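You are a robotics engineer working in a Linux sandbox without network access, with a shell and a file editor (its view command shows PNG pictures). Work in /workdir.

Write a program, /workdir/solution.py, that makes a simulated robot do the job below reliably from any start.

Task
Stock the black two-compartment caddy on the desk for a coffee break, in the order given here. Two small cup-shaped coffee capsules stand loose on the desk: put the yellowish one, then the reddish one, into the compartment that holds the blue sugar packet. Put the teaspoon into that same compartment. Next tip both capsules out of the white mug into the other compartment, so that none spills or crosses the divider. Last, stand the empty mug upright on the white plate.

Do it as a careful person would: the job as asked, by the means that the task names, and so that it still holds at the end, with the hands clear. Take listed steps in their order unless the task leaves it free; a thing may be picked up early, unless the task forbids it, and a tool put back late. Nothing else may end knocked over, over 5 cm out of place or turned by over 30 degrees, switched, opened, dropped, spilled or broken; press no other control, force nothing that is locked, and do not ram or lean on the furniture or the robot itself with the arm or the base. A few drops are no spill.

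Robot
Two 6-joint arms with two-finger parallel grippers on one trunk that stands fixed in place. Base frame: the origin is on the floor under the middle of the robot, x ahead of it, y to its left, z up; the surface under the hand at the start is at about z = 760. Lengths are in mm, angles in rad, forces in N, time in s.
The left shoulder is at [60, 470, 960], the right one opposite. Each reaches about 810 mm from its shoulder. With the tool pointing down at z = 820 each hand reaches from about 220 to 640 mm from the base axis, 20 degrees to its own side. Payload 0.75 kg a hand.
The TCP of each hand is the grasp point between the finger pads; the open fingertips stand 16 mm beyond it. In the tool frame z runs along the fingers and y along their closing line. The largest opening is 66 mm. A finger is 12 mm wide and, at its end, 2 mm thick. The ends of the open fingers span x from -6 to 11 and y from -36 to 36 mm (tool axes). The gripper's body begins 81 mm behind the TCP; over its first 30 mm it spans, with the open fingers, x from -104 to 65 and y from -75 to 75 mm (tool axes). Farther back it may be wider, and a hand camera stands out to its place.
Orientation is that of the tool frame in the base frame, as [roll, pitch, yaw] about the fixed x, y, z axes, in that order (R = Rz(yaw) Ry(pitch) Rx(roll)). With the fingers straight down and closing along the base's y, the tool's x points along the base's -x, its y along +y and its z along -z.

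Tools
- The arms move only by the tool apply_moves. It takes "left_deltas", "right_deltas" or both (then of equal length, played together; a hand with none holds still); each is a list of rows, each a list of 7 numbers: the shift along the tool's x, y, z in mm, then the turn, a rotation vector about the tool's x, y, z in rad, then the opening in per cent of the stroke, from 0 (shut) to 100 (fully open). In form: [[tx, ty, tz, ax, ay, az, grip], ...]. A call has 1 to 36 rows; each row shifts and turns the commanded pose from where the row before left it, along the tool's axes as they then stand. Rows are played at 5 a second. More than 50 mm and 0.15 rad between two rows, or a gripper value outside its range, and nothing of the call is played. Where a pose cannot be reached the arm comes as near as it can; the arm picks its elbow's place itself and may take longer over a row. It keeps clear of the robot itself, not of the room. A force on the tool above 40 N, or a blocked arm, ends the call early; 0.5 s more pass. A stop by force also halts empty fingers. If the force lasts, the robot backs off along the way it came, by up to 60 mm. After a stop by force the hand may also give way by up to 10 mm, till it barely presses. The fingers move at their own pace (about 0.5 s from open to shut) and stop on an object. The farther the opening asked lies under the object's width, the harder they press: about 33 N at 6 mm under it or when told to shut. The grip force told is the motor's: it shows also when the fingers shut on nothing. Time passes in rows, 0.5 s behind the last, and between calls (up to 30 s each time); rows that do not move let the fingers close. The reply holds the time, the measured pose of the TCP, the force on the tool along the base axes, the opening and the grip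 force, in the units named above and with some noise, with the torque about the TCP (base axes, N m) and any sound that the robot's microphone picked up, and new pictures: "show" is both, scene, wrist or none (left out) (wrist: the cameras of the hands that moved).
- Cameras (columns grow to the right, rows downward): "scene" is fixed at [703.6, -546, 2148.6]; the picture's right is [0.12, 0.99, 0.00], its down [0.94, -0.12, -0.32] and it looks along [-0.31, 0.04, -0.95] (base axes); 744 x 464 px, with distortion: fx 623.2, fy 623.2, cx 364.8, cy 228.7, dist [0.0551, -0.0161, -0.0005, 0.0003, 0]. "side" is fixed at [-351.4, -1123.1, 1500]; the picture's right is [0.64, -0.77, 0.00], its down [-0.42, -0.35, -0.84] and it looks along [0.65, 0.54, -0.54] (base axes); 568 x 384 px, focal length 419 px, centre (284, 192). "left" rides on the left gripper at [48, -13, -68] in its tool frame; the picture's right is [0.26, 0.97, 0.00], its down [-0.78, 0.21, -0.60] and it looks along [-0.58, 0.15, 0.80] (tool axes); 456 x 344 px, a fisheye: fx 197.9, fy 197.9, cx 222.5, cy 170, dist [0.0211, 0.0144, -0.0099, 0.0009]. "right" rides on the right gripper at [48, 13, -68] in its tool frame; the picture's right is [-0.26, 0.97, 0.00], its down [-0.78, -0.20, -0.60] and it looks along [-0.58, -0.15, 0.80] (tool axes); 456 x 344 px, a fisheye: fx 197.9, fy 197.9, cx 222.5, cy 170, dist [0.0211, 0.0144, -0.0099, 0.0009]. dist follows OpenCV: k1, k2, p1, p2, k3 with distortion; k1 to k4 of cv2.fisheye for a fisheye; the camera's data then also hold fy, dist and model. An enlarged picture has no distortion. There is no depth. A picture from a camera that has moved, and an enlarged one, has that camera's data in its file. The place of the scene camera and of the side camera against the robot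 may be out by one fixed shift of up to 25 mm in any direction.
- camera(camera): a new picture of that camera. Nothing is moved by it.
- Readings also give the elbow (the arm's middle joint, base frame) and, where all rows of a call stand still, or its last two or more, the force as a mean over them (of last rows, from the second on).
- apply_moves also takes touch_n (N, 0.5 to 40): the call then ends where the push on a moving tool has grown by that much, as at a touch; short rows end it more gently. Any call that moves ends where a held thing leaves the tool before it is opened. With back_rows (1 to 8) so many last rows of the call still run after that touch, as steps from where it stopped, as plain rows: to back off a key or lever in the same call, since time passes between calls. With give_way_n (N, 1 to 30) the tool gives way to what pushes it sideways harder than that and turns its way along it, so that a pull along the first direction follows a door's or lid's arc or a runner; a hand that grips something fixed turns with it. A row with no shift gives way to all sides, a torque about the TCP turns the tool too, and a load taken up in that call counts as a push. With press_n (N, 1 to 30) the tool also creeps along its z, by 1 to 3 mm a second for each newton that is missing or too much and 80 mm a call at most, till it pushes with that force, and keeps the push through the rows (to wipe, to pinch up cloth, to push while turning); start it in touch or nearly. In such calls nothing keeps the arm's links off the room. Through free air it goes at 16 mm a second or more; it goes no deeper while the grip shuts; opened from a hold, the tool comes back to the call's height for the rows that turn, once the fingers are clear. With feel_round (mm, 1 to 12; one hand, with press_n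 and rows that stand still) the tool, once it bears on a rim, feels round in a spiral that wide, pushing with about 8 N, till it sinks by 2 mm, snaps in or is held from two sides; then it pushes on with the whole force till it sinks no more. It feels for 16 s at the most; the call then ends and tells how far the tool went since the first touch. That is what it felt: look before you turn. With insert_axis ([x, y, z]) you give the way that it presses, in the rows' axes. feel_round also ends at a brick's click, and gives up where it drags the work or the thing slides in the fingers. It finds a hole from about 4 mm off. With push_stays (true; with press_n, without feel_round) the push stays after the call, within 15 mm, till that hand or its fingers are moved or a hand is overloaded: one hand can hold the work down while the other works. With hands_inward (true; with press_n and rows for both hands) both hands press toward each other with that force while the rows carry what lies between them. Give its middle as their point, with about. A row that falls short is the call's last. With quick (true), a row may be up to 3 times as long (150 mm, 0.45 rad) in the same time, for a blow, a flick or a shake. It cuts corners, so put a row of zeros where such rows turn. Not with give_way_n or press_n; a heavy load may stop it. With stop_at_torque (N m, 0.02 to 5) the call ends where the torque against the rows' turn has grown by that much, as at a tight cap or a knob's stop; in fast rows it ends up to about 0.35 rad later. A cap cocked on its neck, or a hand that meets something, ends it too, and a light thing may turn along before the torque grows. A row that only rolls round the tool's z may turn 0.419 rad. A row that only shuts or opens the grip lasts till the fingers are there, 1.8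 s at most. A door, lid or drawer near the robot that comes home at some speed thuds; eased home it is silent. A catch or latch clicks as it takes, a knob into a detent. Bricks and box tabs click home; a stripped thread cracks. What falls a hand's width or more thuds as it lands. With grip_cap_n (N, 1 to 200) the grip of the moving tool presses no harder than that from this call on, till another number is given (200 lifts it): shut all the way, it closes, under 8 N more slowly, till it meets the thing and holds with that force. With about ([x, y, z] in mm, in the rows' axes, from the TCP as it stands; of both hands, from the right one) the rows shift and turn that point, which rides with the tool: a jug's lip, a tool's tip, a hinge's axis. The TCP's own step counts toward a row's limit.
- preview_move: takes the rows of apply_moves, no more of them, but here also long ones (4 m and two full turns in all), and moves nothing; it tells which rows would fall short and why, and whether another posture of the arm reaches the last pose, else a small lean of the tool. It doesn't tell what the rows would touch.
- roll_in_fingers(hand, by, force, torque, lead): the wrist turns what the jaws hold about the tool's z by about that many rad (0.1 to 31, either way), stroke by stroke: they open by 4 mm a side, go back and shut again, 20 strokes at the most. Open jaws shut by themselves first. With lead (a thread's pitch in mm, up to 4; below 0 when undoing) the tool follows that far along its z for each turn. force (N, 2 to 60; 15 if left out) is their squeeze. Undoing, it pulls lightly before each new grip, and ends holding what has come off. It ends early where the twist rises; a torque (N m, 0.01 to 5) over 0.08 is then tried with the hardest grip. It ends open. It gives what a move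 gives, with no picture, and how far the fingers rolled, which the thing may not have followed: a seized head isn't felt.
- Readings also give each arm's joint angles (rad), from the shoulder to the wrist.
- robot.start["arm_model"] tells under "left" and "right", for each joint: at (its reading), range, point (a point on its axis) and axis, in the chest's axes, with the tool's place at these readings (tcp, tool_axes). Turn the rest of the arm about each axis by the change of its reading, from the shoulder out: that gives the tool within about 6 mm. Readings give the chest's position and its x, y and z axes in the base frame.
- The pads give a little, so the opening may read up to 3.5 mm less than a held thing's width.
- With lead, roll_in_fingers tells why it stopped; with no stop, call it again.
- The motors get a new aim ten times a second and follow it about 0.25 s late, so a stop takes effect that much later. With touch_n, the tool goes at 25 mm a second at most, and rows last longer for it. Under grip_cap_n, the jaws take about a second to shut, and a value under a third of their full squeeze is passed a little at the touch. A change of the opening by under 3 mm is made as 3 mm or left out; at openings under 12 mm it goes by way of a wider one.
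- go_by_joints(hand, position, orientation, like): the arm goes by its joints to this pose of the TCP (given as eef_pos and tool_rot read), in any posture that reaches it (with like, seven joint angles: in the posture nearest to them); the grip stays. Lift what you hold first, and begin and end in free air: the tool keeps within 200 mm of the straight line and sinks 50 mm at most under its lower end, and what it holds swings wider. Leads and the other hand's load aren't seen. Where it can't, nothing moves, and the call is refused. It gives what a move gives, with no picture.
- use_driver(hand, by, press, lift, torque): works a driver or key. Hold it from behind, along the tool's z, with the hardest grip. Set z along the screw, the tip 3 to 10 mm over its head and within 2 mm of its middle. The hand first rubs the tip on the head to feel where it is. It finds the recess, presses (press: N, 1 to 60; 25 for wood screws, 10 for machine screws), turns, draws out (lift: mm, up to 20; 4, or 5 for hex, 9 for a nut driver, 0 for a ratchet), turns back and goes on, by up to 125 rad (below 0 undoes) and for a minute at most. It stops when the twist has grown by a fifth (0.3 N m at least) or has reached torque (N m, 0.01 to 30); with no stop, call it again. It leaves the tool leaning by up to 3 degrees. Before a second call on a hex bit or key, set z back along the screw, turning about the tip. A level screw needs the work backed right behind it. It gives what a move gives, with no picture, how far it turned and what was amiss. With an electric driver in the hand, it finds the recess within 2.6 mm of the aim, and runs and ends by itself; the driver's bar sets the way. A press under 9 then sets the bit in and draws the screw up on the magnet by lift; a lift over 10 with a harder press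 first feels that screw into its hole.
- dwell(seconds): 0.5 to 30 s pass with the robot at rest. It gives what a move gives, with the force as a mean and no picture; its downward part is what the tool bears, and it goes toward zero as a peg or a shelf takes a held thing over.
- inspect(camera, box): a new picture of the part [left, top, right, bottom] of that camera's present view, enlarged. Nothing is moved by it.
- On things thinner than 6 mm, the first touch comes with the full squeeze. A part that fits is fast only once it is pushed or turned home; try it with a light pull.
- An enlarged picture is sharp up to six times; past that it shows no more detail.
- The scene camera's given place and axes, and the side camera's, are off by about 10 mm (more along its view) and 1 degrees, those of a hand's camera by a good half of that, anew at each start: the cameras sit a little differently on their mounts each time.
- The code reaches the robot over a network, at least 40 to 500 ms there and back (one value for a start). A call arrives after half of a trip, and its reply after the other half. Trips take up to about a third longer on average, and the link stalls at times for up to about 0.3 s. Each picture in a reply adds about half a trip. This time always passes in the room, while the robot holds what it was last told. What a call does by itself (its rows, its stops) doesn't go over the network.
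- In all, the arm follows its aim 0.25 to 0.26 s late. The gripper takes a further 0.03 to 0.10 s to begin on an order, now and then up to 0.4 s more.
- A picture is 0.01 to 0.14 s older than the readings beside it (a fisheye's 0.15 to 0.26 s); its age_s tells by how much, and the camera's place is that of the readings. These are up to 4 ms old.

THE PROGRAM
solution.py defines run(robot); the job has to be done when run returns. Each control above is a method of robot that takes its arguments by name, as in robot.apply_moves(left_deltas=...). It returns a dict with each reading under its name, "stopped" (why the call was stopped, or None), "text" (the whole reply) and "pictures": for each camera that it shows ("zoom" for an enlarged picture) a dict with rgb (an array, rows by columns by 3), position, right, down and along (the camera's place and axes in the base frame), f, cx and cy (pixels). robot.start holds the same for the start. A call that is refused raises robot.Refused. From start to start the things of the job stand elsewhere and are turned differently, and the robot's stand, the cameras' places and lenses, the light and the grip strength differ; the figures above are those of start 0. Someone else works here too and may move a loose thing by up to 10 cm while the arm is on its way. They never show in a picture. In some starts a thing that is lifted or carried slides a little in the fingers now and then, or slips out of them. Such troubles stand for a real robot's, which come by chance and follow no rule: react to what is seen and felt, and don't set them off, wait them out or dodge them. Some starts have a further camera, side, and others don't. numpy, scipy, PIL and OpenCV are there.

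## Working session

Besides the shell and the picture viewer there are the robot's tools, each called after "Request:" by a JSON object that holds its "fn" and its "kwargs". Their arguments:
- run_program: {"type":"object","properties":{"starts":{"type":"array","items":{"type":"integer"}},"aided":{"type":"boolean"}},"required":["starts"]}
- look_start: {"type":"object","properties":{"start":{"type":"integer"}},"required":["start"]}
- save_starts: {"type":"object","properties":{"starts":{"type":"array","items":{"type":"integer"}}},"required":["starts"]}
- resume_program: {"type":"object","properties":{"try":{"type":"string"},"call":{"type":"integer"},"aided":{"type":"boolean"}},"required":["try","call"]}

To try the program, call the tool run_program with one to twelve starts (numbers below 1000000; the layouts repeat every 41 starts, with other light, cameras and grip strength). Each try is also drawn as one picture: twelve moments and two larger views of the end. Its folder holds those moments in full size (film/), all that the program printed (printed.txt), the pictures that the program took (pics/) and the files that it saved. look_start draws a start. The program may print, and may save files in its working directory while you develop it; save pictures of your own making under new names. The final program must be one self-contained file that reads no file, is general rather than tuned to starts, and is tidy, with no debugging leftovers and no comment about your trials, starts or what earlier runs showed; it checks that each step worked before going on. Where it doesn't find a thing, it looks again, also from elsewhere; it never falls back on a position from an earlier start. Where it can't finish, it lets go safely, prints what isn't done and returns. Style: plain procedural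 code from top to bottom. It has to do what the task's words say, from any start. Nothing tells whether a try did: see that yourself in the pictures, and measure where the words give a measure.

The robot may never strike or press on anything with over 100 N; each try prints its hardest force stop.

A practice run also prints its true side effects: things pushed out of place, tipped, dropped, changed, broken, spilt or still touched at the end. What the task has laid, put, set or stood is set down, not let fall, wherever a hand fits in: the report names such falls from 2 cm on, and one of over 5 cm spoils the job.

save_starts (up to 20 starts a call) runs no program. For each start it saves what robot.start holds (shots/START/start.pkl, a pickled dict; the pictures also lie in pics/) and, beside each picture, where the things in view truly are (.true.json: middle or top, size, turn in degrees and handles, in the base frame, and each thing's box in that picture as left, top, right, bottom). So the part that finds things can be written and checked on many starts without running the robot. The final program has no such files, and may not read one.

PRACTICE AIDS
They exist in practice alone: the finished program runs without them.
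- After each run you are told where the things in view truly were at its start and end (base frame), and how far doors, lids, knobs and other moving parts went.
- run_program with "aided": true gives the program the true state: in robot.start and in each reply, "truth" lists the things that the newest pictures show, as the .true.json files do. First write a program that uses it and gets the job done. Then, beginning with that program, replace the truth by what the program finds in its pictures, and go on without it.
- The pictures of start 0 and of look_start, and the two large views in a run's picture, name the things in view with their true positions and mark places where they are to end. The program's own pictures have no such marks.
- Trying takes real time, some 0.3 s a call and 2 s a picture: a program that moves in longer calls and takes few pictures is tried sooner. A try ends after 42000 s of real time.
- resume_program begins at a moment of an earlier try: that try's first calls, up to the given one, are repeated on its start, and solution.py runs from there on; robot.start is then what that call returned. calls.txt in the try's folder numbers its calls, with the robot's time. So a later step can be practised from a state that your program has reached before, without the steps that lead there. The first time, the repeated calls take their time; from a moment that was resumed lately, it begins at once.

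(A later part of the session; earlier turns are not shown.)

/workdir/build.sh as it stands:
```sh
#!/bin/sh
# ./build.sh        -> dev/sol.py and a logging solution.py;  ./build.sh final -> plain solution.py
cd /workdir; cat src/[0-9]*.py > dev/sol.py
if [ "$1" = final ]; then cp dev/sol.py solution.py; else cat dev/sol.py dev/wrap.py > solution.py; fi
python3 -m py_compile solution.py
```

```bash
cd /workdir && cat src/32_grasp.py; cat dev/lib.py; cat dev/v1.py
```

```text
# ---------------------------------------------------------------- planning grasps, releases and the pour

HOVER = 70.0                                # how far the hand backs off along its fingers
CAPSULE_BALLS = np.vstack([balls(ring(16, 1, 8), 1), balls([0, 0, 15], 13)])
SPOON_BALLS = np.vstack([balls(xyz(np.arange(-66, 30, 12), 0, np.linspace(3, 12, 8)), 3),
                         balls(ring(1, 9, 8) * [22, 13, 1] + [46, 0, 0], 1), balls([46, 0, 6], 6)])
MUG_BALLS = np.vstack([balls(ring(38, z, 18), 2) for z in (2, 32, 62, 93)]
                      + [balls([part.mean(0) for part in handle_parts()], 8)])
STAND_RANGES = [(-np.pi, np.pi), (-12, 12), (-12, 12)]


def in_hand(body, spot, tcp, axes):
    """The balls of a thing that stands at `spot`, in the frame of the tool that takes it."""
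    points = (placed(spot, body[:, :3]) - tcp[..., None, :]) @ axes
    return np.concatenate([points, np.broadcast_to(body[:, 3:], points.shape[:-1] + (1,))], -1)


def holding(world, name, tcp, axes):
    """The state of an arm that holds a thing as if it had taken it, at its spot, with this tool pose."""
    return dict(holds=name, grasp=(tcp, axes), upright=UP @ axes if name == "mug" else None,
                load=in_hand(HANDLING[name]["body"], world["spots"][name], tcp, axes))


def judge_dip(world, distance, hand, tcp, axes, out, gap, load=NOTHING):
    """A plan for a pose that is entered straight from `out` away. Where the arm would be stretched,
    the hand leans at the entry."""
    across, spare = np.cross(tcp - SHOULDER[hand], UP), inverse(hand, tcp + out, axes)[1]
    lean = across * (np.clip((35 - spare) / WRIST_TO_TCP, 0, 0.2) / np.linalg.norm(across, axis=1))[:, None]
    t = np.array([0, 0.2, 0.5, 1])[:, None, None]
    q, cost, slack = judge(world, distance, hand, tcp + t * out, spin(t * lean) @ axes, gap, load)
    return dict(tcp=tcp, axes=axes, entry=q[-1], cost=cost.max(0) + 0.2 * cost.mean(0), slack=slack.min(0))


def choose_grasp(option, ranges, like):
    """The cheapest grasp; where room is scarce, it is searched for more thoroughly."""
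    plans = [choose(option, ranges, like)]
    if like is None and plans[0]["cost"] > 0.6:
        plans += [choose(option, ranges, None, 80, 40) for _ in range(4)]
    return min(plans, key=lambda plan: plan["cost"])


def judge_grasp(world, distance, hand, point, axes, opening, above):
    """A plan to straddle a point with the fingers, their lowest corner `above` the desk and the camera well over it."""
    depth = (DESK + above + np.abs(axes[:, 2]) @ [5, opening / 2, 0] - point[..., 2]) / axes[:, 2, 2]
    tcp = point + depth[:, None] * axes[..., 2] - carried(axes, FINGERTIP)
    plan = judge_dip(world, distance, hand, tcp, axes, -HOVER * axes[..., 2], opening)
    plan["cost"] += tight((axes[:, 2] @ (HAND_CAMERA - FINGERTIP) - 25) / 10)
    return plan


def plan_capsule_grasp(world, hand, name, like=None):
    spot, opening = world["spots"][name], HANDLING[name]["opening"]
    distance = obstacles(world, [name, "desk"], compartment(world, spot))

    def option(yaw, pitch, roll):
        axes = hand_down(yaw, pitch, roll)
        plan = judge_grasp(world, distance, hand, placed(spot, [0, 0, 18]), axes, opening, 9 - 12 * np.abs(roll))
        plan["cost"] += 0.6 * (pitch - 0.15) ** 2 + 4 * roll ** 2 + 0.01 * plan["entry"][:, 5] ** 2
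        plan["cost"] += 3 * np.sin(yaw - spot[2]) ** 2 * (spot[2] != 0)     # one that lies is taken across its axis
        return plan

    return choose_grasp(option, [(-np.pi, np.pi), (-1.05, 1.05), (-0.5, 0.5)], like)


def plan_capsule_release(world, hand, name, like=None):
    """Where the held capsule stands on the floor of the sugar's compartment."""
    load, upright = world["arms"][hand]["load"], UP @ world["arms"][hand]["grasp"][1]
    caddy, distance, side = world["spots"]["caddy"], obstacles(world, [name, "desk"]), np.sign(world["sugar"][1])

    def option(u, v, yaw, pitch, roll, drop):
        axes = hand_down(caddy[2] + side * np.pi / 2 + yaw, pitch, roll)
        points = load[:, :3] @ np.swapaxes(axes, 1, 2)
        tcp = placed(caddy, xyz(u, side * v, CADDY_FLOOR + drop))
        tcp -= xyz(*points[..., :2].mean(1).T, (points[..., 2] - load[:, 3]).min(1))
        plan = judge_dip(world, distance, hand, tcp, axes, (CADDY_RIM + 25) * UP, 46, load)
        plan["cost"] += drop / 25 + 1.5 * (1 - carried(axes, upright)[:, 2]) + np.maximum(v - 42, 0) / 60
        return plan

    return choose(option, [(-140, 140), (25, 95), (-0.6, 0.6), (-0.3, 0.3), (-0.35, 0.35), (0, 12)], like, 50, 40)


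def plan_spoon_grasp(world, hand, name, like=None):
    """A grasp of the handle; a slanting hand takes it near the bowl, where it arches highest.
    Fingers that come down askew turn the spoon to the plan's spot as they close."""
    spot, opening = world["spots"][name], HANDLING[name]["opening"]
    distance = obstacles(world, [name, "desk"], compartment(world, spot))

    def option(flip, skew, pitch, roll, at):
        axes = hand_down(spot[2] + skew, pitch, roll) @ turn(2, np.pi * (flip > 0))
        point = placed(spot, xyz(at, 0, 16 + at / 7 + 12 * np.abs(roll)))     # the hand sinks on from there
        plan = judge_grasp(world, distance, hand, point, axes, opening, 4)
        plan["cost"] += 1.2 * (pitch + 0.3) ** 2 + 5 * roll ** 2 + 1.5 * skew ** 2
        plan["cost"] += ((at + 14 - 22 * ramp(np.abs(roll), 0.05, 0.25)) / 20) ** 2
        return dict(plan, spot=np.c_[point[:, :2] - at[:, None] * turn(2, spot[2] + skew)[:, :2, 0], spot[2] + skew])

    return choose_grasp(option, [(-1, 1), (-0.6, 0.6), (-1, 0.9), (-0.7, 0.7), (-35, 10)], like)


def plan_spoon_release(world, hand, name, like=None):
    """Where the held spoon is as near the floor of the sugar's compartment as the hand can bring it."""
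    caddy, side, load = world["spots"]["caddy"], np.sign(world["sugar"][1]), world["arms"][hand]["load"]
    distance = obstacles(world, [name, "desk"], 1, capsule=(11, 55))

    def option(u, v, flip, yaw, pitch, roll, drop):
        axes = hand_down(caddy[2] + yaw, pitch, roll) @ turn(2, np.pi * (flip > 0))
        points = load[:, :3] @ np.swapaxes(axes, 1, 2)
        heights = points[..., 2] - load[:, 3]
        tcp = placed(caddy, xyz(u, side * v, CADDY_FLOOR + drop - heights.min(1)))
        plan = judge_dip(world, distance, hand, tcp, axes, (CADDY_RIM + 25) * UP, 20, load)
        plan["cost"] += (drop + heights.mean(1) - heights.min(1)) / 12
        return plan

    return choose(option, [(-140, 140), (40, 100), (-1, 1), (-0.7, 0.7), (-0.5, 0.5), (-0.2, 0.2), (0, 30)], like, 80, 60)


def rim_grasp(spot, around, flip, lean):
    """Tool pose with the fingers on both sides of the mug's wall, `around` from its handle."""
    axes = hand_down(spot[2] + around + np.pi / 2, lean) @ turn(2, np.pi * (flip > 0))
    pinch = placed(spot, xyz(38 * np.cos(around), 38 * np.sin(around), MUG_HEIGHT - 26))
    return pinch - carried(axes, [1, 0, 0]), axes


def stand_option(world, distance, hand, grasp, yaw, x, y):
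    """The mug, taken at its spot with the given tool pose, turned by `yaw` and stood on the plate."""
    mug, (tcp, axes) = world["spots"]["mug"], grasp
    foot = standing(world["spots"], "mug", [0, 0, 0])
    goal = placed(world["spots"]["plate"], xyz(x, y, PLATE_WELL)) + carried(turn(2, yaw), tcp - foot)
    tool = turn(2, yaw) @ axes
    plan = judge_dip(world, distance, hand, goal, tool, -HOVER * tool[..., 2], 30, in_hand(MUG_BALLS, mug, tcp, axes))
    plan["cost"] += (x ** 2 + y ** 2) / 20 ** 2 + 0.02 * yaw ** 2
    return plan


def plan_stand(world, hand, name, like=None):
    distance, grasp = obstacles(world, [name, "desk", "plate"]), world["arms"][hand]["grasp"]
    return choose(lambda *values: stand_option(world, distance, hand, grasp, *values), STAND_RANGES, like)


def spill_margin(world, lips, heading):
    """How far capsules that fall from the lips stay from crossing the caddy's rim or divider. They may
    glance off the gripper, which is in front of the lip, and fly back as fast as they fly on."""
    time = np.sqrt(np.arange(0, 160, 5) / 4900)[:, None, None]
    flights = ring(1, 0, 12) * ([17, 17, 0] + time * [500, 220, 0]) + [10, 0, 5] - 4900 * time ** 2 * UP
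    flights = lips[..., None, :] + flights.reshape(-1, 3) @ turn(2, -heading)
    u, v, z = np.moveaxis(local(world["spots"]["caddy"], flights), -1, 0)
    rim = joined(-outside_box(u, v, 174, 124, 30), CADDY_RIM - z)
    divider = joined(-np.sign(world["sugar"][1]) * v - 4, -over_divider(u, z))
    return np.minimum(rim, divider).min(-1)


def plan_pour(world, hand, name, like=None):
    """The mug tipped over its lip at (u, v, z) of the caddy. The fingers stay on top, where it can't pivot in them;
    the lip slides on and rises towards the end to keep the hand off the caddy."""
    mug, caddy, side = world["spots"][name], world["spots"]["caddy"], -np.sign(world["sugar"][1])
    distance, (tcp, axes) = obstacles(world, [name, "desk", "plate"]), world["arms"][hand]["grasp"]
    middle, load = placed(mug, [0, 0, MUG_HEIGHT]), in_hand(MUG_BALLS, mug, tcp, axes)
    steepest = 134 if world["tipped"] else 125

    def option(heading, twist, u, v, z, slide, rise, degrees=(50, 80, 97, 108, 117, steepest)):
        tilts = np.radians(degrees)[:, None]
        facing = np.arctan2(middle[1] - tcp[1], middle[0] - tcp[0]) + twist
        spout = turn(2, caddy[2] + heading) @ turn(1, tilts)
        late = ramp(tilts, 1.8, 2.35)
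        lips = placed(caddy, xyz(u + slide * late, side * v, z + 110 * np.maximum(np.cos(tilts), 0) + rise * late ** 1.5))
        tipped = spout @ turn(2, -facing)
        goal = lips - MUG_RADIUS * spout[..., 0] + carried(tipped, tcp - middle)
        q, cost, slack = judge(world, distance, hand, goal, tipped @ axes, 4, load, 14)
        margin, jump = spill_margin(world, lips[3:], caddy[2] + heading), np.abs(np.diff(q, axis=0)).max((0, 2))
        cost = 2 * cost.max(0) + 0.5 * cost.mean(0) + 3 * tight(margin / 15).mean(0) + tight((1.3 - jump) / 0.15)
        return dict(way=np.swapaxes(q, 0, 1), entry=q[0], cost=cost + (z + rise / 3) / 100 + twist ** 2,
                    slack=slack.min(0))

    ranges = [(0, 2 * np.pi), (-0.3, 0.3), (-130, 130), (40, 100), (95, 180), (-60, 60), (0, 180)]
    plan = choose(option, ranges, like, 50, 50)
    return dict(plan, way=option(*plan["values"][:, None], np.linspace(50, steepest, 16))["way"][0])


def plan_mug_grasp(world, hand, name, like=None):
    """A grasp of the mug's rim from which it can be both tipped out and stood on the plate."""
    mug, distance = world["spots"][name], obstacles(world, [name, "desk", "plate"])

    def option(around, flip, lean, *stand):
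        tcp, axes = rim_grasp(mug, around, flip, lean)
        plan = judge_dip(world, distance, hand, tcp, axes, -HOVER * axes[..., 2], 40)
        end = stand_option(world, distance, hand, (tcp, axes), *stand)
        plan["cost"] += end["cost"] + 2 * lean ** 2 + tight((0.9 - np.abs(np.abs(around) - 1.4)) / 0.15)
        return dict(plan, slack=np.minimum(plan["slack"], end["slack"]))

    if like is not None:
        return choose(option, None, like)
    plans = [choose(option, [(-2.4, 2.4), (flip, flip), (-0.1, 0.1), *STAND_RANGES]) for flip in (-1, 1)]
    for plan in plans:
        plan["cost"] += plan_pour(dict(world, arms={hand: holding(world, name, plan["tcp"], plan["axes"])}),
                                  hand, name)["cost"]
    return min(plans, key=lambda plan: plan["cost"])


# For each thing: its body, its planners, how far above it the hand pauses for a last look, the opening to take it
# with, the gaps that mean that it is held, the squeeze (N), how far the hand leans on it to set it down, and how
# much wider the fingers then open.
HANDLING = {
    **{name: dict(body=CAPSULE_BALLS, grasp=plan_capsule_grasp, release=plan_capsule_release,
                  pause=40, opening=54, gaps=(18, 44), squeeze=10, lean=3, slacken=16) for name in TINT},
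    "teaspoon": dict(body=SPOON_BALLS, grasp=plan_spoon_grasp, release=plan_spoon_release,
                     pause=40, opening=40, gaps=(0.7, 16), squeeze=60, lean=3, slacken=16),
    "mug": dict(body=MUG_BALLS, grasp=plan_mug_grasp, release=plan_stand,
                pause=52, opening=40, gaps=(0.7, 14), squeeze=200, lean=8, slacken=25),
}
from common import *
import sol as S,time
def log(r): return pickle.load(open(glob.glob(f'/workdir/runs/{r}/log.pkl')[0],'rb'))
def I(a): return np.round(a).astype(int).tolist()
def jac(h,q):
    p,R,_=S.forward(h,q);P,RR,_=S.forward(h,q+1e-5*np.eye(6))
    return np.r_[(P-p).T/1e-2,Rot.from_matrix(RR@R.T).as_rotvec().T/1e-5]
def shots(L):
    "call number -> (shot, state)"
    last=L['start'];out={}
    for c in L['calls']:
        if 'right_eef_pos' in c['reply']: last=c['reply']
        for k,p in c['reply']['pictures'].items():
            out[c['n']]=(S.shot_of(p,c['kw'].get('camera',k),last),dict(c['state'],reply=last))
    return out
def moves(L,names=('coffee capsule','teaspoon','coffee mug','used plate')):
    seen=set()
    for c in [dict(n=0,reply=L['start'],st='')]+L['calls']:
        for t in c['reply'].get('truth',[]):
            k=(t['name'],tuple(np.round(np.array(t.get('centre',[0]))/2)))
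            if t['name'] in names and k not in seen:
                seen.add(k)
                if c['n']: yield c['n'],t['name'][-7:],I(t['centre']),t['yaw'],t['tilt']
def sheet(ims,n,W=300,out='/workdir/pics/t.png'):
    "ims: rgb arrays"
    ims=[np.clip(np.dstack([i*255]*3) if i.ndim==2 else i,0,255).astype(np.uint8)[...,::-1] for i in ims]
    ims=[cv2.resize(i,(W,int(W*i.shape[0]/i.shape[1])),interpolation=cv2.INTER_AREA if i.shape[1]>W else cv2.INTER_CUBIC) for i in ims]
    H=max(len(i) for i in ims);ims=[np.pad(i,((0,H-len(i)),(0,0),(0,0))) for i in ims]
    while len(ims)%n: ims.append(ims[0]*0)
    cv2.imwrite(out,np.vstack([np.hstack(ims[i:i+n]) for i in range(0,len(ims),n)]))
def world_at(L,n,sh=None):
    "the world as it was when call n was made"
    sh=sh or shots(L);w=dict(L['calls'][n-1]['state'],tipped=False)
    w['reply']=([L['start']]+[c['reply'] for c in L['calls'][:n-1] if 'right_eef_pos' in c['reply']])[-1]
    k=[c['n'] for c in L['calls'][:n] if c['st'][0]=='survey'][-1]
    S.map_clutter(w,S.corrected(sh[k][0],w['errors']))
    for m in S.SMALL:
        if m in w['spots']: S.erase_clutter(w,m)
    return w
def true_caddy(T,like):
    "true caddy spot from a truth list (None if not listed)"
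    c=[t for t in T if t['name']=='caddy']
    if len(c)<2: return None
    P=np.array([t.get('centre',t.get('top')) for t in c]);d=P[0]-P[1];y=np.radians(c[0]['yaw'])
    y2=np.arctan2(d[1],d[0])+np.pi/2;y+=0.3*S.wrap(2*(y2-y))/2
    return np.r_[P.mean(0)[:2],like[2]+S.wrap(2*(y-like[2]))/2]
from lib import *
L=log(sys.argv[1]);sh=shots(L)
ns=[int(a) for a in sys.argv[4:]]
sheet([sh[n][0]['rgb'] for n in ns],int(sys.argv[2]),int(sys.argv[3]))
for m in moves(L): print(m)
```

```bash
cd /workdir && cat dev/wrap.py; cut -c1-200 runs/050_start184/log.txt | sed -n 1,140p | grep -v "^ *[0-9]* camera" | sed -n 20,110p
```

```text
# ======== development logging ========
import pickle, inspect as _insp, traceback, copy, sys as _sys
np.set_printoptions(precision=2, suppress=True, linewidth=220)
_LOG = dict(calls=[], shots=[]); _F = open('log.txt', 'w'); _W = {}
def _say(*a): print(*a, file=_F, flush=True)
def _I(a): return np.round(a).astype(int).tolist()
def _state():
    w = _W.get('w', {}); return copy.deepcopy({k: w[k] for k in ('errors', 'spots', 'arms', 'sugar', 'hands', 'doubted', 'evidence') if k in w})
class _Spy:
    def __init__(s, r): s.r = r; s.start = r.start; s.Refused = r.Refused; s.n = 0
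    def __getattr__(s, k):
        def f(**kw):
            st = []; fr = _sys._getframe(1)
            while fr:
                if 'world' in fr.f_locals: _W['w'] = fr.f_locals['world']; st.append(fr.f_code.co_name)
                fr = fr.f_back
            r = getattr(s.r, k)(**kw); s.n += 1; w = _W['w']
            st = [x for x in st if not x.startswith(('follow', 'run', 'snap', '_', 'look', 'advance', 'attempt'))][:2]
            _LOG['calls'].append(dict(n=s.n, k=k, st=st, kw={a: b for a, b in kw.items() if 'deltas' not in a}, reply=r, state=_state()))
            o = '%d %s' % (s.n, '<'.join(st))
            for h in SHOULDER:
                if h + '_deltas' in kw:
                    p, R, _ = forward(h, read_joints(r, h) + w['errors'][h][:6])
                    o += ' %s t%.0f rows%d at%s gap%.1f/%.0fN F%s' % (h[0], r['time'], len(kw[h + '_deltas']), _I(local(w['spots'].get('caddy', np.zeros(3)), p)), r[h + '_finger_gap'], r[h + '_gripper_force'], _I(r[h + '_wrist_force']))
            for a in r:
                if 'sound' in a or 'heard' in a: o += ' [%s: %s]' % (a, r[a])
            if r['stopped']: o += ' STOP ' + r['stopped']
            _say(o)
            return r
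        return f
def _trace(name, show):
    old = globals().get(name)
    if old is None: return
    def _new(*a, **k):
        r = old(*a, **k)
        try: _say('   ', name, show(r, *a))
        except Exception as e: _say('   ', name, 'showfail', e)
        return r
    globals()[name] = _new
for _n in ('plan_capsule_grasp', 'plan_spoon_grasp', 'plan_capsule_release', 'plan_spoon_release', 'plan_mug_grasp', 'plan_pour', 'plan_stand'):
    _trace(_n, lambda r, w, *a: 'cost %.2f slack %.0f %s %s' % (r['cost'], r['slack'], _I(local(w['spots']['caddy'], r['tcp'])) if 'tcp' in r else '', r.get('values', r.get('fall', ''))))
for _h in HANDLING.values():
    for _k in ('grasp', 'release'): _h[_k] = globals()[_h[_k].__name__]
_P = lambda w, p: _I(local(w['spots']['caddy'], np.r_[p[:2], 0])[:2])
_trace('spot_small', lambda r, w, cam, name, c, h, st, *a: '%s %s %s %s' % (name[:3], cam['source'][0], st, [(round(s, 2), *_P(w, p)) for s, p in r if s > .25]))
_trace('calibrate', lambda r, w, *a: [(np.degrees(e[:6]), e[6:9], np.degrees(e[9:])) for e in (w['errors'][h] for h in w['hands'])] + [round(agreement(w, s, 'caddy'), 2) for s in r])
_trace('find_large', lambda r, w, s, n, *a: (s['source'], n, r) + ((round(agreement(w, s, n), 2), _P(w, w['spots'][n]), round(w['spots'][n][2] * 57.3)) if n in w['spots'] and 'caddy' in w['spots'] else ()))
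_trace('mug_has_slid', lambda r, w, h: (r, _I(local(w['spots']['mug'], w['arms'][h]['grasp'][0]))) if w['arms'][h]['holds'] == 'mug' else '')
def _tinit(s, t): _say('    TROUBLE', t[:90])
Trouble.__init__ = _tinit
_run = run
def run(robot):
    try: _run(_Spy(robot))
    except Exception: _say(traceback.format_exc()); print(traceback.format_exc()[-400:])
    finally:
        _LOG.update(start=robot.start, end=_state()); pickle.dump(_LOG, open('log.pkl', 'wb'))
17 travel<calibrate r t40 rows20 at[-159, -74, 271] gap66.1/0N F[0, 1, 8]
18 calibrate<get_bearings
19 travel<calibrate r t43 rows9 at[-280, -288, 270] gap66.1/0N F[0, 11, -7]
20 calibrate<get_bearings
21 travel<calibrate r t46 rows10 at[-80, -403, 280] gap66.1/0N F[-20, 19, -11]
22 calibrate<get_bearings
    calibrate [(array([-0.42,  0.21, -0.08,  2.04,  0.36, -0.47]), array([-6.13, -0.65,  6.84]), array([-0.94, -0.33,  0.  ])), 0.98, 0.99, 0.72, 0.68, 0.97, 0.82, 0.95, 0.68, 1.0, 0.94, 1.0]
23 travel<park r t57 rows25 at[-396, -229, 386] gap66.1/0N F[5, -12, 9]
24 survey<overview
    find_large ('scene', 'caddy', True, 1.0, [0, 0], 4)
    find_large ('scene', 'plate', True, 1.0, [35, -280], 5)
    find_large ('scene', 'mug', True, 0.98, [-141, -220], 188)
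    spot_small yel s 2.5 [(0.86, 31, 173), (0.4, 104, -602), (0.39, 356, 228), (0.38, 102, -569)]
25 sharpen<search
    spot_small yel s 1.0 [(0.93, 30, 172)]
    plan_capsule_grasp cost 0.53 slack 11 [28, 179, 25] [ 1.87  0.47 -0.05]
26 travel<hover r t67 rows28 at[16, 213, 88] gap66.1/0N F[-17, -12, 2]
    mug_has_slid 
27 shift_of<hover
    spot_small yel r 2.5 [(0.95, 30, 172)]
    spot_small yel r 1.0 [(0.97, 30, 173)]
    plan_capsule_grasp cost 0.53 slack 11 [28, 180, 25] [ 1.87  0.47 -0.05]
28 reach<take r t69 rows4 at[25, 199, 63] gap54.0/0N F[4, 4, 6]
29 shift_of<take
    spot_small yel r 2.5 [(0.96, 32, 173)]
    spot_small yel r 1.0 [(0.99, 31, 173)]
    plan_capsule_grasp cost 0.67 slack 9 [30, 180, 25] [ 1.87  0.47 -0.05]
30 reach<take r t72 rows7 at[29, 179, 26] gap54.0/0N F[4, 4, 6]
31 set_fingers<take r t75 rows4 at[29, 178, 23] gap27.4/8N F[3, 2, 3]
32 set_fingers<take r t76 rows4 at[29, 178, 23] gap27.4/8N F[4, 3, 4]
33 withdraw<take r t79 rows10 at[13, 213, 82] gap27.4/8N F[-2, -2, -9]
    mug_has_slid 
    plan_capsule_release cost 0.57 slack 11 [-81, 48, 30] [-79.97  46.57  -0.22   0.3   -0.03   0.47]
34 travel<hover r t83 rows14 at[-80, 50, 179] gap27.4/8N F[16, 7, 1]
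    mug_has_slid 
35 <genexpr><shift_of
    find_large ('scene', 'caddy', True, 1.0, [0, 0], 4)
36 reach<set_down r t86 rows9 at[-81, 47, 58] gap27.4/8N F[3, 2, 7]
37 set_down<stock r t88 rows7 at[-80, 48, 29] gap27.4/8N F[7, 4, 6]
38 set_fingers<set_down r t90 rows4 at[-80, 48, 29] gap43.3/0N F[5, 2, -1]
39 withdraw<set_down r t93 rows12 at[-81, 50, 176] gap43.3/0N F[-1, -1, -10]
40 stock
    spot_small yel r 2.5 [(0.91, -79, 47)]
41 sharpen<search
    spot_small yel r 1.0 [(0.87, -80, 47)]
42 travel<park r t100 rows25 at[-394, -230, 379] gap66.1/0N F[-1, 10, -11]
43 survey<overview
    find_large ('scene', 'caddy', True, 1.0, [0, 0], 4)
    find_large ('scene', 'plate', True, 1.0, [35, -280], 5)
    find_large ('scene', 'mug', True, 0.99, [-141, -220], 188)
    spot_small red s 2.5 [(0.5, 106, 240), (0.46, 128, 647), (0.45, 470, 628), (0.45, 88, 655)]
44 sharpen<search
    spot_small red s 1.0 [(0.64, 99, 234)]
45 sharpen<search
    spot_small red s 1.0 []
46 sharpen<search
    spot_small red s 1.0 []
47 sharpen<search
    spot_small red s 1.0 []
    plan_capsule_grasp cost 1.86 slack 6 [89, 232, 28] [-2.53  0.47  0.36]
48 travel<hover r t116 rows36 at[6, 254, 182] gap66.1/0N F[3, 3, 6]
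49 travel<hover r t118 rows6 at[51, 240, 91] gap66.1/0N F[-12, -8, 4]
    mug_has_slid 
50 shift_of<hover
    spot_small red r 2.5 [(0.62, 105, 221)]
    spot_small red r 1.0 [(0.6, 104, 221)]
    plan_capsule_grasp cost 1.96 slack 4 [95, 219, 28] [-2.53  0.47  0.36]
51 travel<hover r t121 rows7 at[57, 221, 88] gap66.1/0N F[-14, -8, 4]
    mug_has_slid 
52 shift_of<hover
    spot_small red r 2.5 [(0.7, 102, 226)]
    spot_small red r 1.0 [(0.61, 103, 227)]
    plan_capsule_grasp cost 1.22 slack 9 [94, 226, 28] [-2.53  0.47  0.36]
53 reach<take r t123 rows4 at[72, 227, 62] gap54.0/0N F[-14, -9, 5]
54 shift_of<take
    spot_small red r 2.5 [(0.78, 100, 222)]
    spot_small red r 1.0 [(0.73, 97, 226)]
    plan_capsule_grasp cost 0.95 slack 14 [87, 225, 28] [-2.53  0.47  0.36]
55 reach<take r t126 rows6 at[86, 225, 29] gap54.0/0N F[-12, -7, 7]
56 set_fingers<take r t129 rows4 at[88, 224, 29] gap22.8/9N F[-12, -7, 5]
57 set_fingers<take r t131 rows4 at[88, 224, 29] gap22.8/9N F[-11, -6, 5]
58 withdraw<take r t133 rows9 at[55, 221, 85] gap22.8/9N F[15, 9, -6]
    mug_has_slid 
    plan_capsule_release cost 0.78 slack 11 [-21, 47, 40] [-7.89 41.58 -0.16  0.28 -0.28  0.14]
59 travel<hover r t139 rows23 at[-20, 48, 187] gap22.8/9N F[3, 4, 8]
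    mug_has_slid 
60 <genexpr><shift_of
    find_large ('scene', 'caddy', True, 1.0, [0, 0], 4)
61 reach<set_down r t142 rows9 at[-21, 47, 67] gap22.8/9N F[4, 2, 6]
62 set_down<stock r t144 rows7 at[-21, 47, 37] gap22.8/9N F[4, 2, 6]
63 set_fingers<set_down r t146 rows4 at[-20, 46, 37] gap38.8/0N F[6, 1, 1]
```

```bash
cd /workdir && cat src/30_plan.py; sed -n 1,124p src/10_base.py
```

```text
# ---------------------------------------------------------------- keeping clear

FINGERS_DOWN = turn(1, np.pi)
SIGHT = np.array([-0.75, 0, 0.66])          # where the hand camera sees past the fingers, tool frame
NOTHING = np.zeros((0, 4))


def balls(points, radius=0):
    points = np.reshape(points, (-1, 3))
    return np.c_[points, np.broadcast_to(radius, len(points))]


def skin(*sections):
    """Points on the surface that runs through the given polygons."""
    points = list(sections)
    for a, b in zip(sections, sections[1:]):
        points += [along(p, 12) for p in np.linspace(a, b, 2 + int(np.abs(b - a).max() // 20))]
    return np.unique(np.vstack(points), axis=0)


FINGER = skin(oblong(-2, 9, 0, 2, 16), oblong(-20, 18, 4, 23, -34), oblong(-28, 26, 5, 25, -56))
PALM = np.vstack([
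    balls(skin(oblong(-21, 19, -75, 75, -80), oblong(-21, 28, -75, 75, -105))),
    balls(oblong(-37, -24, -10, 10, -93)),
    balls(skin(*[xyz([-102, -58, -69, -112], y, [-100, -119, -145, -126]) for y in (-24, 24)])),
    balls([[-12, 0, -125], [10, 0, -165], [0, 0, -200]], [28, 34, 38])])


def outside_box(x, y, half_x, half_y, radius):
    """Signed distance from a rectangle with round corners."""
    x, y = np.abs(x) - half_x + radius, np.abs(y) - half_y + radius
    return joined(x, y) - radius


def joined(a, b):
    """Signed distance from where two signed distances, at right angles, are both negative."""
    return np.sqrt(np.maximum(a, 0) ** 2 + np.maximum(b, 0) ** 2) + np.minimum(np.maximum(a, b), 0)


def over_divider(u, z):
    """Signed distance from the top edge of the caddy's divider, which slopes down at both ends."""
    return np.maximum(z - CADDY_TOP, 0.79 * (np.abs(u) - 100) + 0.61 * (z - CADDY_TOP))


def obstacles(world, without=(), within=None, capsule=(17, 31)):
    """A function that gives the distance of points from all that the hand must not touch. Given the compartment
    that the hand works `within` (0 for the open desk), all that lies behind the caddy's walls counts as solid."""
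    spots, view = world["spots"], world["clutter"]["view"]
    sizes = {"plate": (100, 100, 100, PLATE_RIM), "mug": (40, 40, 40, MUG_HEIGHT), "teaspoon": (70, 12, 12, 14),
             **{name: (capsule[0], capsule[0], *capsule) for name in TINT}}
    blocks = [(spots[name], *size) for name, size in sizes.items() if name in spots and name not in without]
    blocks += [([-10, 0, 0], 190, 625, 0, 75), *[([*s[:2], 0], 70, 70, 70, 240) for s in SHOULDER.values()]]
    if "mug" not in without:
        blocks.append(([*placed(spots["mug"], [58, 0, 0])[:2], spots["mug"][2]], 20, 9, 5, 86))
    if "sugar" in world:
        blocks.append(([*placed(spots["caddy"], world["sugar"])[:2], spots["caddy"][2]], 48, 35, 10, 145))
    layers = [((ndimage.distance_transform_edt(~mask) - ndimage.distance_transform_edt(mask)) * view["step"], height)
              for mask, height in world["clutter"]["layers"] if mask.any()]
    eye, corner = view["cam"]["position"], view["points"][0, 0]

    def seen_from(spot, x, y):
        c, s = float(np.cos(spot[2])), float(np.sin(spot[2]))
        x, y = x - float(spot[0]), y - float(spot[1])
        return c * x + s * y, c * y - s * x

    def distance(points):
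        x, y, z = (points - DESK * UP).reshape(-1, 3).T.astype(np.float32, order="C")
        u, v = seen_from(spots["caddy"], x, y)
        flare = np.clip(z / CADDY_RIM, 0, 1)
        wall = outside_box(u, v, 160 + 15 * flare, 109.5 + 16.5 * flare, 30) * (-1 if within else 1)
        divider = v * float(within * np.sign(world["sugar"][1])) if within else np.abs(v)
        away = [joined((np.abs(wall) if within is None else wall) - 2, z - CADDY_RIM),
                joined(np.abs(outside_box(u, v, 177, 127, 33)) - 3, np.abs(z - CADDY_RIM + 3) - 3),
                joined(divider - 4, np.maximum(over_divider(u, z), np.abs(u) - 175))]
        away += [joined(outside_box(*seen_from(spot, x, y), *size), z - top) for spot, *size, top in blocks]
        stretch = (eye[2] - DESK) / (eye[2] - DESK - z)
        cells = [tuple(np.clip((c - corner[i]) / view["step"] + 0.5, 0, len(view["seen"]) - 1).astype(int)
                       for i, c in enumerate(xy))
                 for xy in ((x, y), (eye[0] + (x - eye[0]) * stretch, eye[1] + (y - eye[1]) * stretch))]
        away += [joined(np.maximum(flat[cells[0]], flat[cells[1]]), z - top) for flat, top in layers]
        away.append(z + 30 * ("desk" in without))
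        return np.min(away, 0).reshape(points.shape[:-1])

    return distance


def clearance(distance, hand, q, gap, load=NOTHING):
    """How near the hand, its load (balls in the tool frame) and the forearm come to anything."""
    tcp, axes, elbow = forward(hand, q)
    fingers = FINGER + [0, gap / 2, 0]
    body = np.vstack([PALM, balls(fingers), balls(fingers * [1, -1, 1]), [51, 17 * MIRROR[hand], -88, 15]])
    forearm = np.linspace(tcp - WRIST_TO_TCP * axes[..., 2], elbow, 6)
    least = (np.moveaxis(distance(forearm), 0, -1) - [36, 52, 40, 36, 36, 36]).min(-1)
    for part in (body, load):
        if part.size:
            points = tcp[..., None, :] + part[..., :3] @ np.swapaxes(axes, -1, -2)
            least = np.minimum(least, (distance(points) - part[..., 3]).min(-1))
    return least


def tight(slack):
    """A cost that fades where there is slack and grows steadily where there is none."""
    return np.exp(-np.maximum(slack, 0)) + 3 * np.maximum(-slack, 0)


def judge(world, distance, hand, tcp, axes, gap, load=NOTHING, wanted=10):
    """Joint angles, cost and least slack (in mm; negative where it can't be done) of tool poses."""
    q, reach = inverse(hand, tcp, axes)
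    read = q - world["errors"][hand][:6]
    margin = np.minimum(np.minimum(read - JOINT_LOW, JOINT_HIGH - read).min(-1) - 0.04, q[..., 4] - 0.12)
    clear = clearance(distance, hand, q, gap, load)
    cost = tight(clear / wanted) + 2 * tight(clear / 3) + 0.7 * tight(margin / 0.08) + tight((reach - 8) / 12)
    return q, cost, np.minimum(np.minimum(clear, 200 * margin), reach - 3)


def choose(option, ranges, like=None, count=40, rounds=20):
    """The cheapest plan with values in the given ranges, found by differential evolution, or the plan with the
    values `like`. option(*values) describes many plans at once: a dict of arrays, one of them their cost."""
    if like is None:
        low, high = np.transpose(ranges)
        tries = RANDOM.uniform(low, high, (5 * count, len(low)))
        costs = option(*tries.T)["cost"]
        tries, costs = tries[np.argsort(costs)[:count]], np.sort(costs)[:count]
        for _ in range(rounds):
            leaders = tries[np.argsort(costs)[RANDOM.integers(0, count // 4, count)]]
            step = leaders - tries + RANDOM.permutation(tries) - RANDOM.permutation(tries)
            new = np.clip(tries + RANDOM.uniform(0.3, 0.9, (count, 1)) * step, low, high)
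            new_costs = option(*new.T)["cost"]
            better = new_costs < costs
            tries[better], costs[better] = new[better], new_costs[better]
        like = tries[np.argmin(costs)]
    return dict({key: value[0] for key, value in option(*like[:, None]).items()}, values=like)


def hand_down(yaw, pitch, roll=0):
    """Tool axes: fingers down, turned about the upright, then leaned along and across the fingers' width."""
    return turn(2, yaw) @ turn(0, roll) @ turn(1, pitch) @ FINGERS_DOWN


def carried(axes, vectors):
    return (axes @ np.asarray(vectors, float)[..., None])[..., 0]


def plan_way(world, hand, goal):
    """A smooth way in joint angles from where the arm is to the goal, well clear of everything."""
    arm, distance = world["arms"][hand], obstacles(world, [world["arms"][hand]["holds"]])
    ends = np.array([joints(world, hand), goal])
    tcp, axes, _ = forward(hand, ends)
    gap = max(finger_gap(world, hand), arm["opening"])
    offset = world["errors"][hand][:6]

    def option(swing, *shifts, samples=26):
        bends = inverse(hand, tcp + np.stack(shifts, -1).reshape(-1, 2, 3), axes)[0]
        bends[..., 0] += np.c_[np.maximum(swing, 0), np.minimum(swing, 0)] * (ends[1, 0] - ends[0, 0])
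        bends[..., 3::2] = ends[:, 3::2] + wrap(bends[..., 3::2] - ends[:, 3::2])
        bends = np.clip(bends, JOINT_LOW + offset + 0.05, JOINT_HIGH + offset - 0.05)
        bends[..., 2] = np.maximum(bends[..., 2], 0.95)     # a stretched arm reads its friction as a force
        t, (a, b) = np.linspace(0, 1, samples)[:, None], np.swapaxes(bends, 0, 1)[:, :, None]
        q = (1 - t) ** 3 * ends[0] + 3 * (1 - t) ** 2 * t * a + 3 * (1 - t) * t ** 2 * b + t ** 3 * ends[1]
        way, tool, _ = forward(hand, q)
        steps, clear = np.linalg.norm(np.diff(way, axis=1), axis=2), clearance(distance, hand, q, gap, arm["load"])
        between = (clear[:, 1:] + clear[:, :-1] - steps) / 2
        cost = tight((between - 10) / 10).sum(1) + steps.sum(1) / 1000
        if arm["upright"] is not None:
            cost += tight((carried(tool, arm["upright"])[..., 2].min(1) - 0.4) / 0.05)
        return dict(way=q, cost=cost, clear=between.min(1), needed=np.minimum(clear[:, [0, -1]].min(1) - 6, 8))

    plan = option(*np.zeros((7, 1)), samples=120)
    if plan["clear"] > 35 and arm["upright"] is None:
        return plan["way"][0]
    for rounds in (10, 25, 40):
        values = choose(option, [(-1.2, 1.2)] + [(-120, 120), (-120, 120), (0, 360)] * 2, None, 16, rounds)["values"]
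        plan = option(*values[:, None], samples=120)
        if plan["clear"] > plan["needed"]:
            return plan["way"][0]
    raise Trouble("the hand has no clear way")


def viewpoints(world, hand, target, near_far, count, steep=0.65):
    """Postures, as unlike as may be, from which the hand camera looks down at the target."""
    down, bearing, roll = RANDOM.uniform([np.arcsin(steep), -np.pi, -np.pi], [1.5, np.pi, np.pi], (1500, 3)).T
    axes = turn(2, bearing) @ turn(1, down + np.pi / 2) @ turn(2, roll) @ turn(1, -np.arctan2(SIGHT[0], SIGHT[2]))
    tcp = target - RANDOM.uniform(*near_far, (1500, 1)) * carried(axes, SIGHT) - carried(axes, HAND_CAMERA)
    q, cost, _ = judge(world, obstacles(world, [world["arms"][hand]["holds"]]), hand, tcp, axes, STROKE,
                       world["arms"][hand]["load"], wanted=35)
    cost += tight((tcp[:, 0] - 100) / 30) + tight((-0.2 - axes[:, 2, 2]) / 0.1) + tight((1.9 - np.abs(q[:, 3])) / 0.1)
    cost += tight((np.linalg.norm((tcp - SHOULDER[hand])[:, :2], axis=1) - 170) / 20)
    q = q[cost < np.sort(cost)[20] + 0.2]
    chosen = [q[np.argmin(np.linalg.norm(q - joints(world, hand), axis=1))]]
    while len(chosen) < count:
        unlike = np.linalg.norm((q[:, None] - chosen) * [2, 2, 2, 1.5, 1.5, 0.7], axis=2).min(1)
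        chosen.append(q[np.argmax(unlike)])
    return chosen

"""Stock the caddy: two capsules and the teaspoon beside the sugar, the mug's capsules
into the other compartment, the mug onto the plate. Lengths in mm, angles in rad."""
import cv2
import numpy as np
from scipy import ndimage
from scipy.optimize import least_squares
from scipy.spatial.transform import Rotation

RANDOM = np.random.default_rng(0)
DESK = 760.0
UP = np.array([0.0, 0.0, 1.0])
SHOULDER = {"left": np.array([60.0, 470, 960]), "right": np.array([60.0, -470, 960])}
MIRROR = {"left": -1, "right": 1}
JOINT_LOW = np.array([-3.054, -1.815, 0.035, -3.054, -1.832, -3.054])
JOINT_HIGH = np.array([3.054, 1.221, 3.106, 3.054, 2.199, 3.054])
UPPER_ARM = np.array([59.55, 0, 300])
FOREARM, WRIST_TO_TCP, STROKE = 300.0, 200.0, 66.0
FINGERTIP = np.array([3.0, 0, 16])          # the point between the fingertips, tool frame
HAND_CAMERA = np.array([48.0, 0, -68])

# The things' sizes; heights count from the desk.
CADDY_RIM, CADDY_TOP, CADDY_FLOOR = 117.0, 210.0, 4.0
MUG_RADIUS, MUG_BORE, MUG_HEIGHT = 40.0, 36.3, 95.0
PLATE_RADIUS, PLATE_RIM, PLATE_WELL = 99.5, 19.0, 7.0


# ---------------------------------------------------------------- geometry

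def turn(axis, angle):
    """Rotation matrices about the x (0), y (1) or z (2) axis."""
    angle = np.asarray(angle, float)
    i, j = (axis + 1) % 3, (axis + 2) % 3
    m = np.zeros(angle.shape + (3, 3))
    m[..., axis, axis] = 1
    m[..., i, i] = m[..., j, j] = np.cos(angle)
    m[..., j, i] = np.sin(angle)
    m[..., i, j] = -np.sin(angle)
    return m


def spin(vector):
    """Rotation matrices of rotation vectors."""
    vector = np.asarray(vector, float)
    return Rotation.from_rotvec(vector.reshape(-1, 3)).as_matrix().reshape(vector.shape + (3,))


def xyz(x, y, z):
    return np.stack(np.broadcast_arrays(x, y, z), -1).astype(float)


def wrap(angle):
    return (angle + np.pi) % (2 * np.pi) - np.pi


def apart(a, b):
    """The level distance between two places."""
    return np.hypot(a[0] - b[0], a[1] - b[1])


def placed(spot, points):
    """Points of a thing that stands on the desk at spot = (x, y, yaw), in the base frame."""
    return np.asarray(points, float) @ turn(2, spot[2]).T + [spot[0], spot[1], DESK]


def local(spot, points):
    return (points - np.array([spot[0], spot[1], DESK])) @ turn(2, spot[2])


def ring(radius, z, n=48):
    a = np.arange(n) * 2 * np.pi / n
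    return xyz(radius * np.cos(a), radius * np.sin(a), z)


def rounded(half_x, half_y, radius, z):
    a = (np.arange(4)[:, None] + np.linspace(0.001, 0.999, 7)).ravel() * np.pi / 2
    c, s = np.cos(a), np.sin(a)
    return xyz(np.sign(c) * (half_x - radius) + radius * c, np.sign(s) * (half_y - radius) + radius * s, z)


def oblong(x0, x1, y0, y1, z):
    return xyz([x0, x1, x1, x0], [y0, y0, y1, y1], z)


def along(corners, step):
    """Evenly spaced points round a closed polygon."""
    corners = np.vstack([corners, corners[:1]])
    length = np.r_[0, np.cumsum(np.linalg.norm(np.diff(corners, axis=0), axis=1))]
    at = np.arange(0, length[-1], step)
    return np.stack([np.interp(at, length, c) for c in corners.T], -1)


def forward(hand, q):
    """TCP, tool axes and elbow for joint angles q."""
    q = np.asarray(q, float)
    axes = turn(2, q[..., 0]) @ turn(1, q[..., 1])
    elbow = SHOULDER[hand] + axes @ UPPER_ARM
    axes = axes @ turn(1, q[..., 2])
    wrist = elbow + FOREARM * axes[..., 2]
    axes = axes @ turn(2, q[..., 3]) @ turn(1, q[..., 4]) @ turn(2, q[..., 5])
    return wrist + WRIST_TO_TCP * axes[..., 2], axes, elbow


def inverse(hand, tcp, axes):
    """Joint angles (elbow up, wrist bent forward) for a tool pose, and the reach to spare."""
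    wrist = tcp - WRIST_TO_TCP * axes[..., 2] - SHOULDER[hand]
    upper, crank = np.linalg.norm(UPPER_ARM), np.arctan2(UPPER_ARM[0], UPPER_ARM[2])
    far = np.linalg.norm(wrist, axis=-1)
    bend = np.arccos(np.clip((far ** 2 - upper ** 2 - FOREARM ** 2) / (2 * upper * FOREARM), -1, 1))
    rise = np.arctan2(FOREARM * np.sin(bend), upper + FOREARM * np.cos(bend))
    q0 = np.arctan2(wrist[..., 1], wrist[..., 0])
    q1 = np.arccos(wrist[..., 2] / far) - rise - crank
    q2 = bend + crank
    m = np.swapaxes(turn(2, q0) @ turn(1, q1 + q2), -1, -2) @ axes
    q3 = np.arctan2(m[..., 1, 2], m[..., 0, 2])
    q4 = np.arccos(np.clip(m[..., 2, 2], -1, 1))
    q5 = np.arctan2(m[..., 2, 1], -m[..., 2, 0])
    return np.stack([q0, q1, q2, q3, q4, q5], -1), upper + FOREARM - far


def read_joints(reply, hand):
    s = MIRROR[hand]
    return np.array(reply[hand + "_joint angles"])[[0, 1, 3, 4, 5, 6]] * [s, 1, 1, s, 1, s]
```

```bash
cd /workdir/dev && ../build.sh >/dev/null 2>&1; cd /workdir && ./build.sh && cd dev && OMP_NUM_THREADS=1 python v1.py 050_start184 3 520 43 44 50 52 54 27 | head -20
```

```text
(31, 'capsule', [505, -286, 774], -36.0, 0)
(33, 'capsule', [487, -252, 833], -36.0, 1)
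(34, 'capsule', [404, -419, 928], -60.0, 10)
(36, 'capsule', [404, -422, 808], -60.0, 10)
(37, 'capsule', [404, -421, 778], -61.0, 3)
(38, 'capsule', [404, -421, 777], -61.0, 0)
(78, 'easpoon', [445, -29, 767], -123.0, 9)
(80, 'easpoon', [436, -49, 830], -122.0, 10)
(81, 'easpoon', [414, -382, 946], -175.0, 8)
(83, 'easpoon', [414, -384, 825], -176.0, 9)
(84, 'easpoon', [414, -383, 799], -175.0, 8)
(85, 'easpoon', [414, -383, 771], -175.0, 5)
(96, 'fee mug', [351, -690, 808], 179.0, 2)
(96, 'capsule', [386, -690, 782], 179.0, 2)
(96, 'capsule', [353, -689, 781], 175.0, 2)
(99, 'fee mug', [347, -689, 875], -177.0, 2)
(99, 'capsule', [382, -687, 849], -176.0, 2)
(99, 'capsule', [349, -688, 848], 179.0, 2)
(100, 'capsule', [383, -687, 850], -176.0, 2)
(101, 'fee mug', [668, -485, 1018], -58.0, 50)
```

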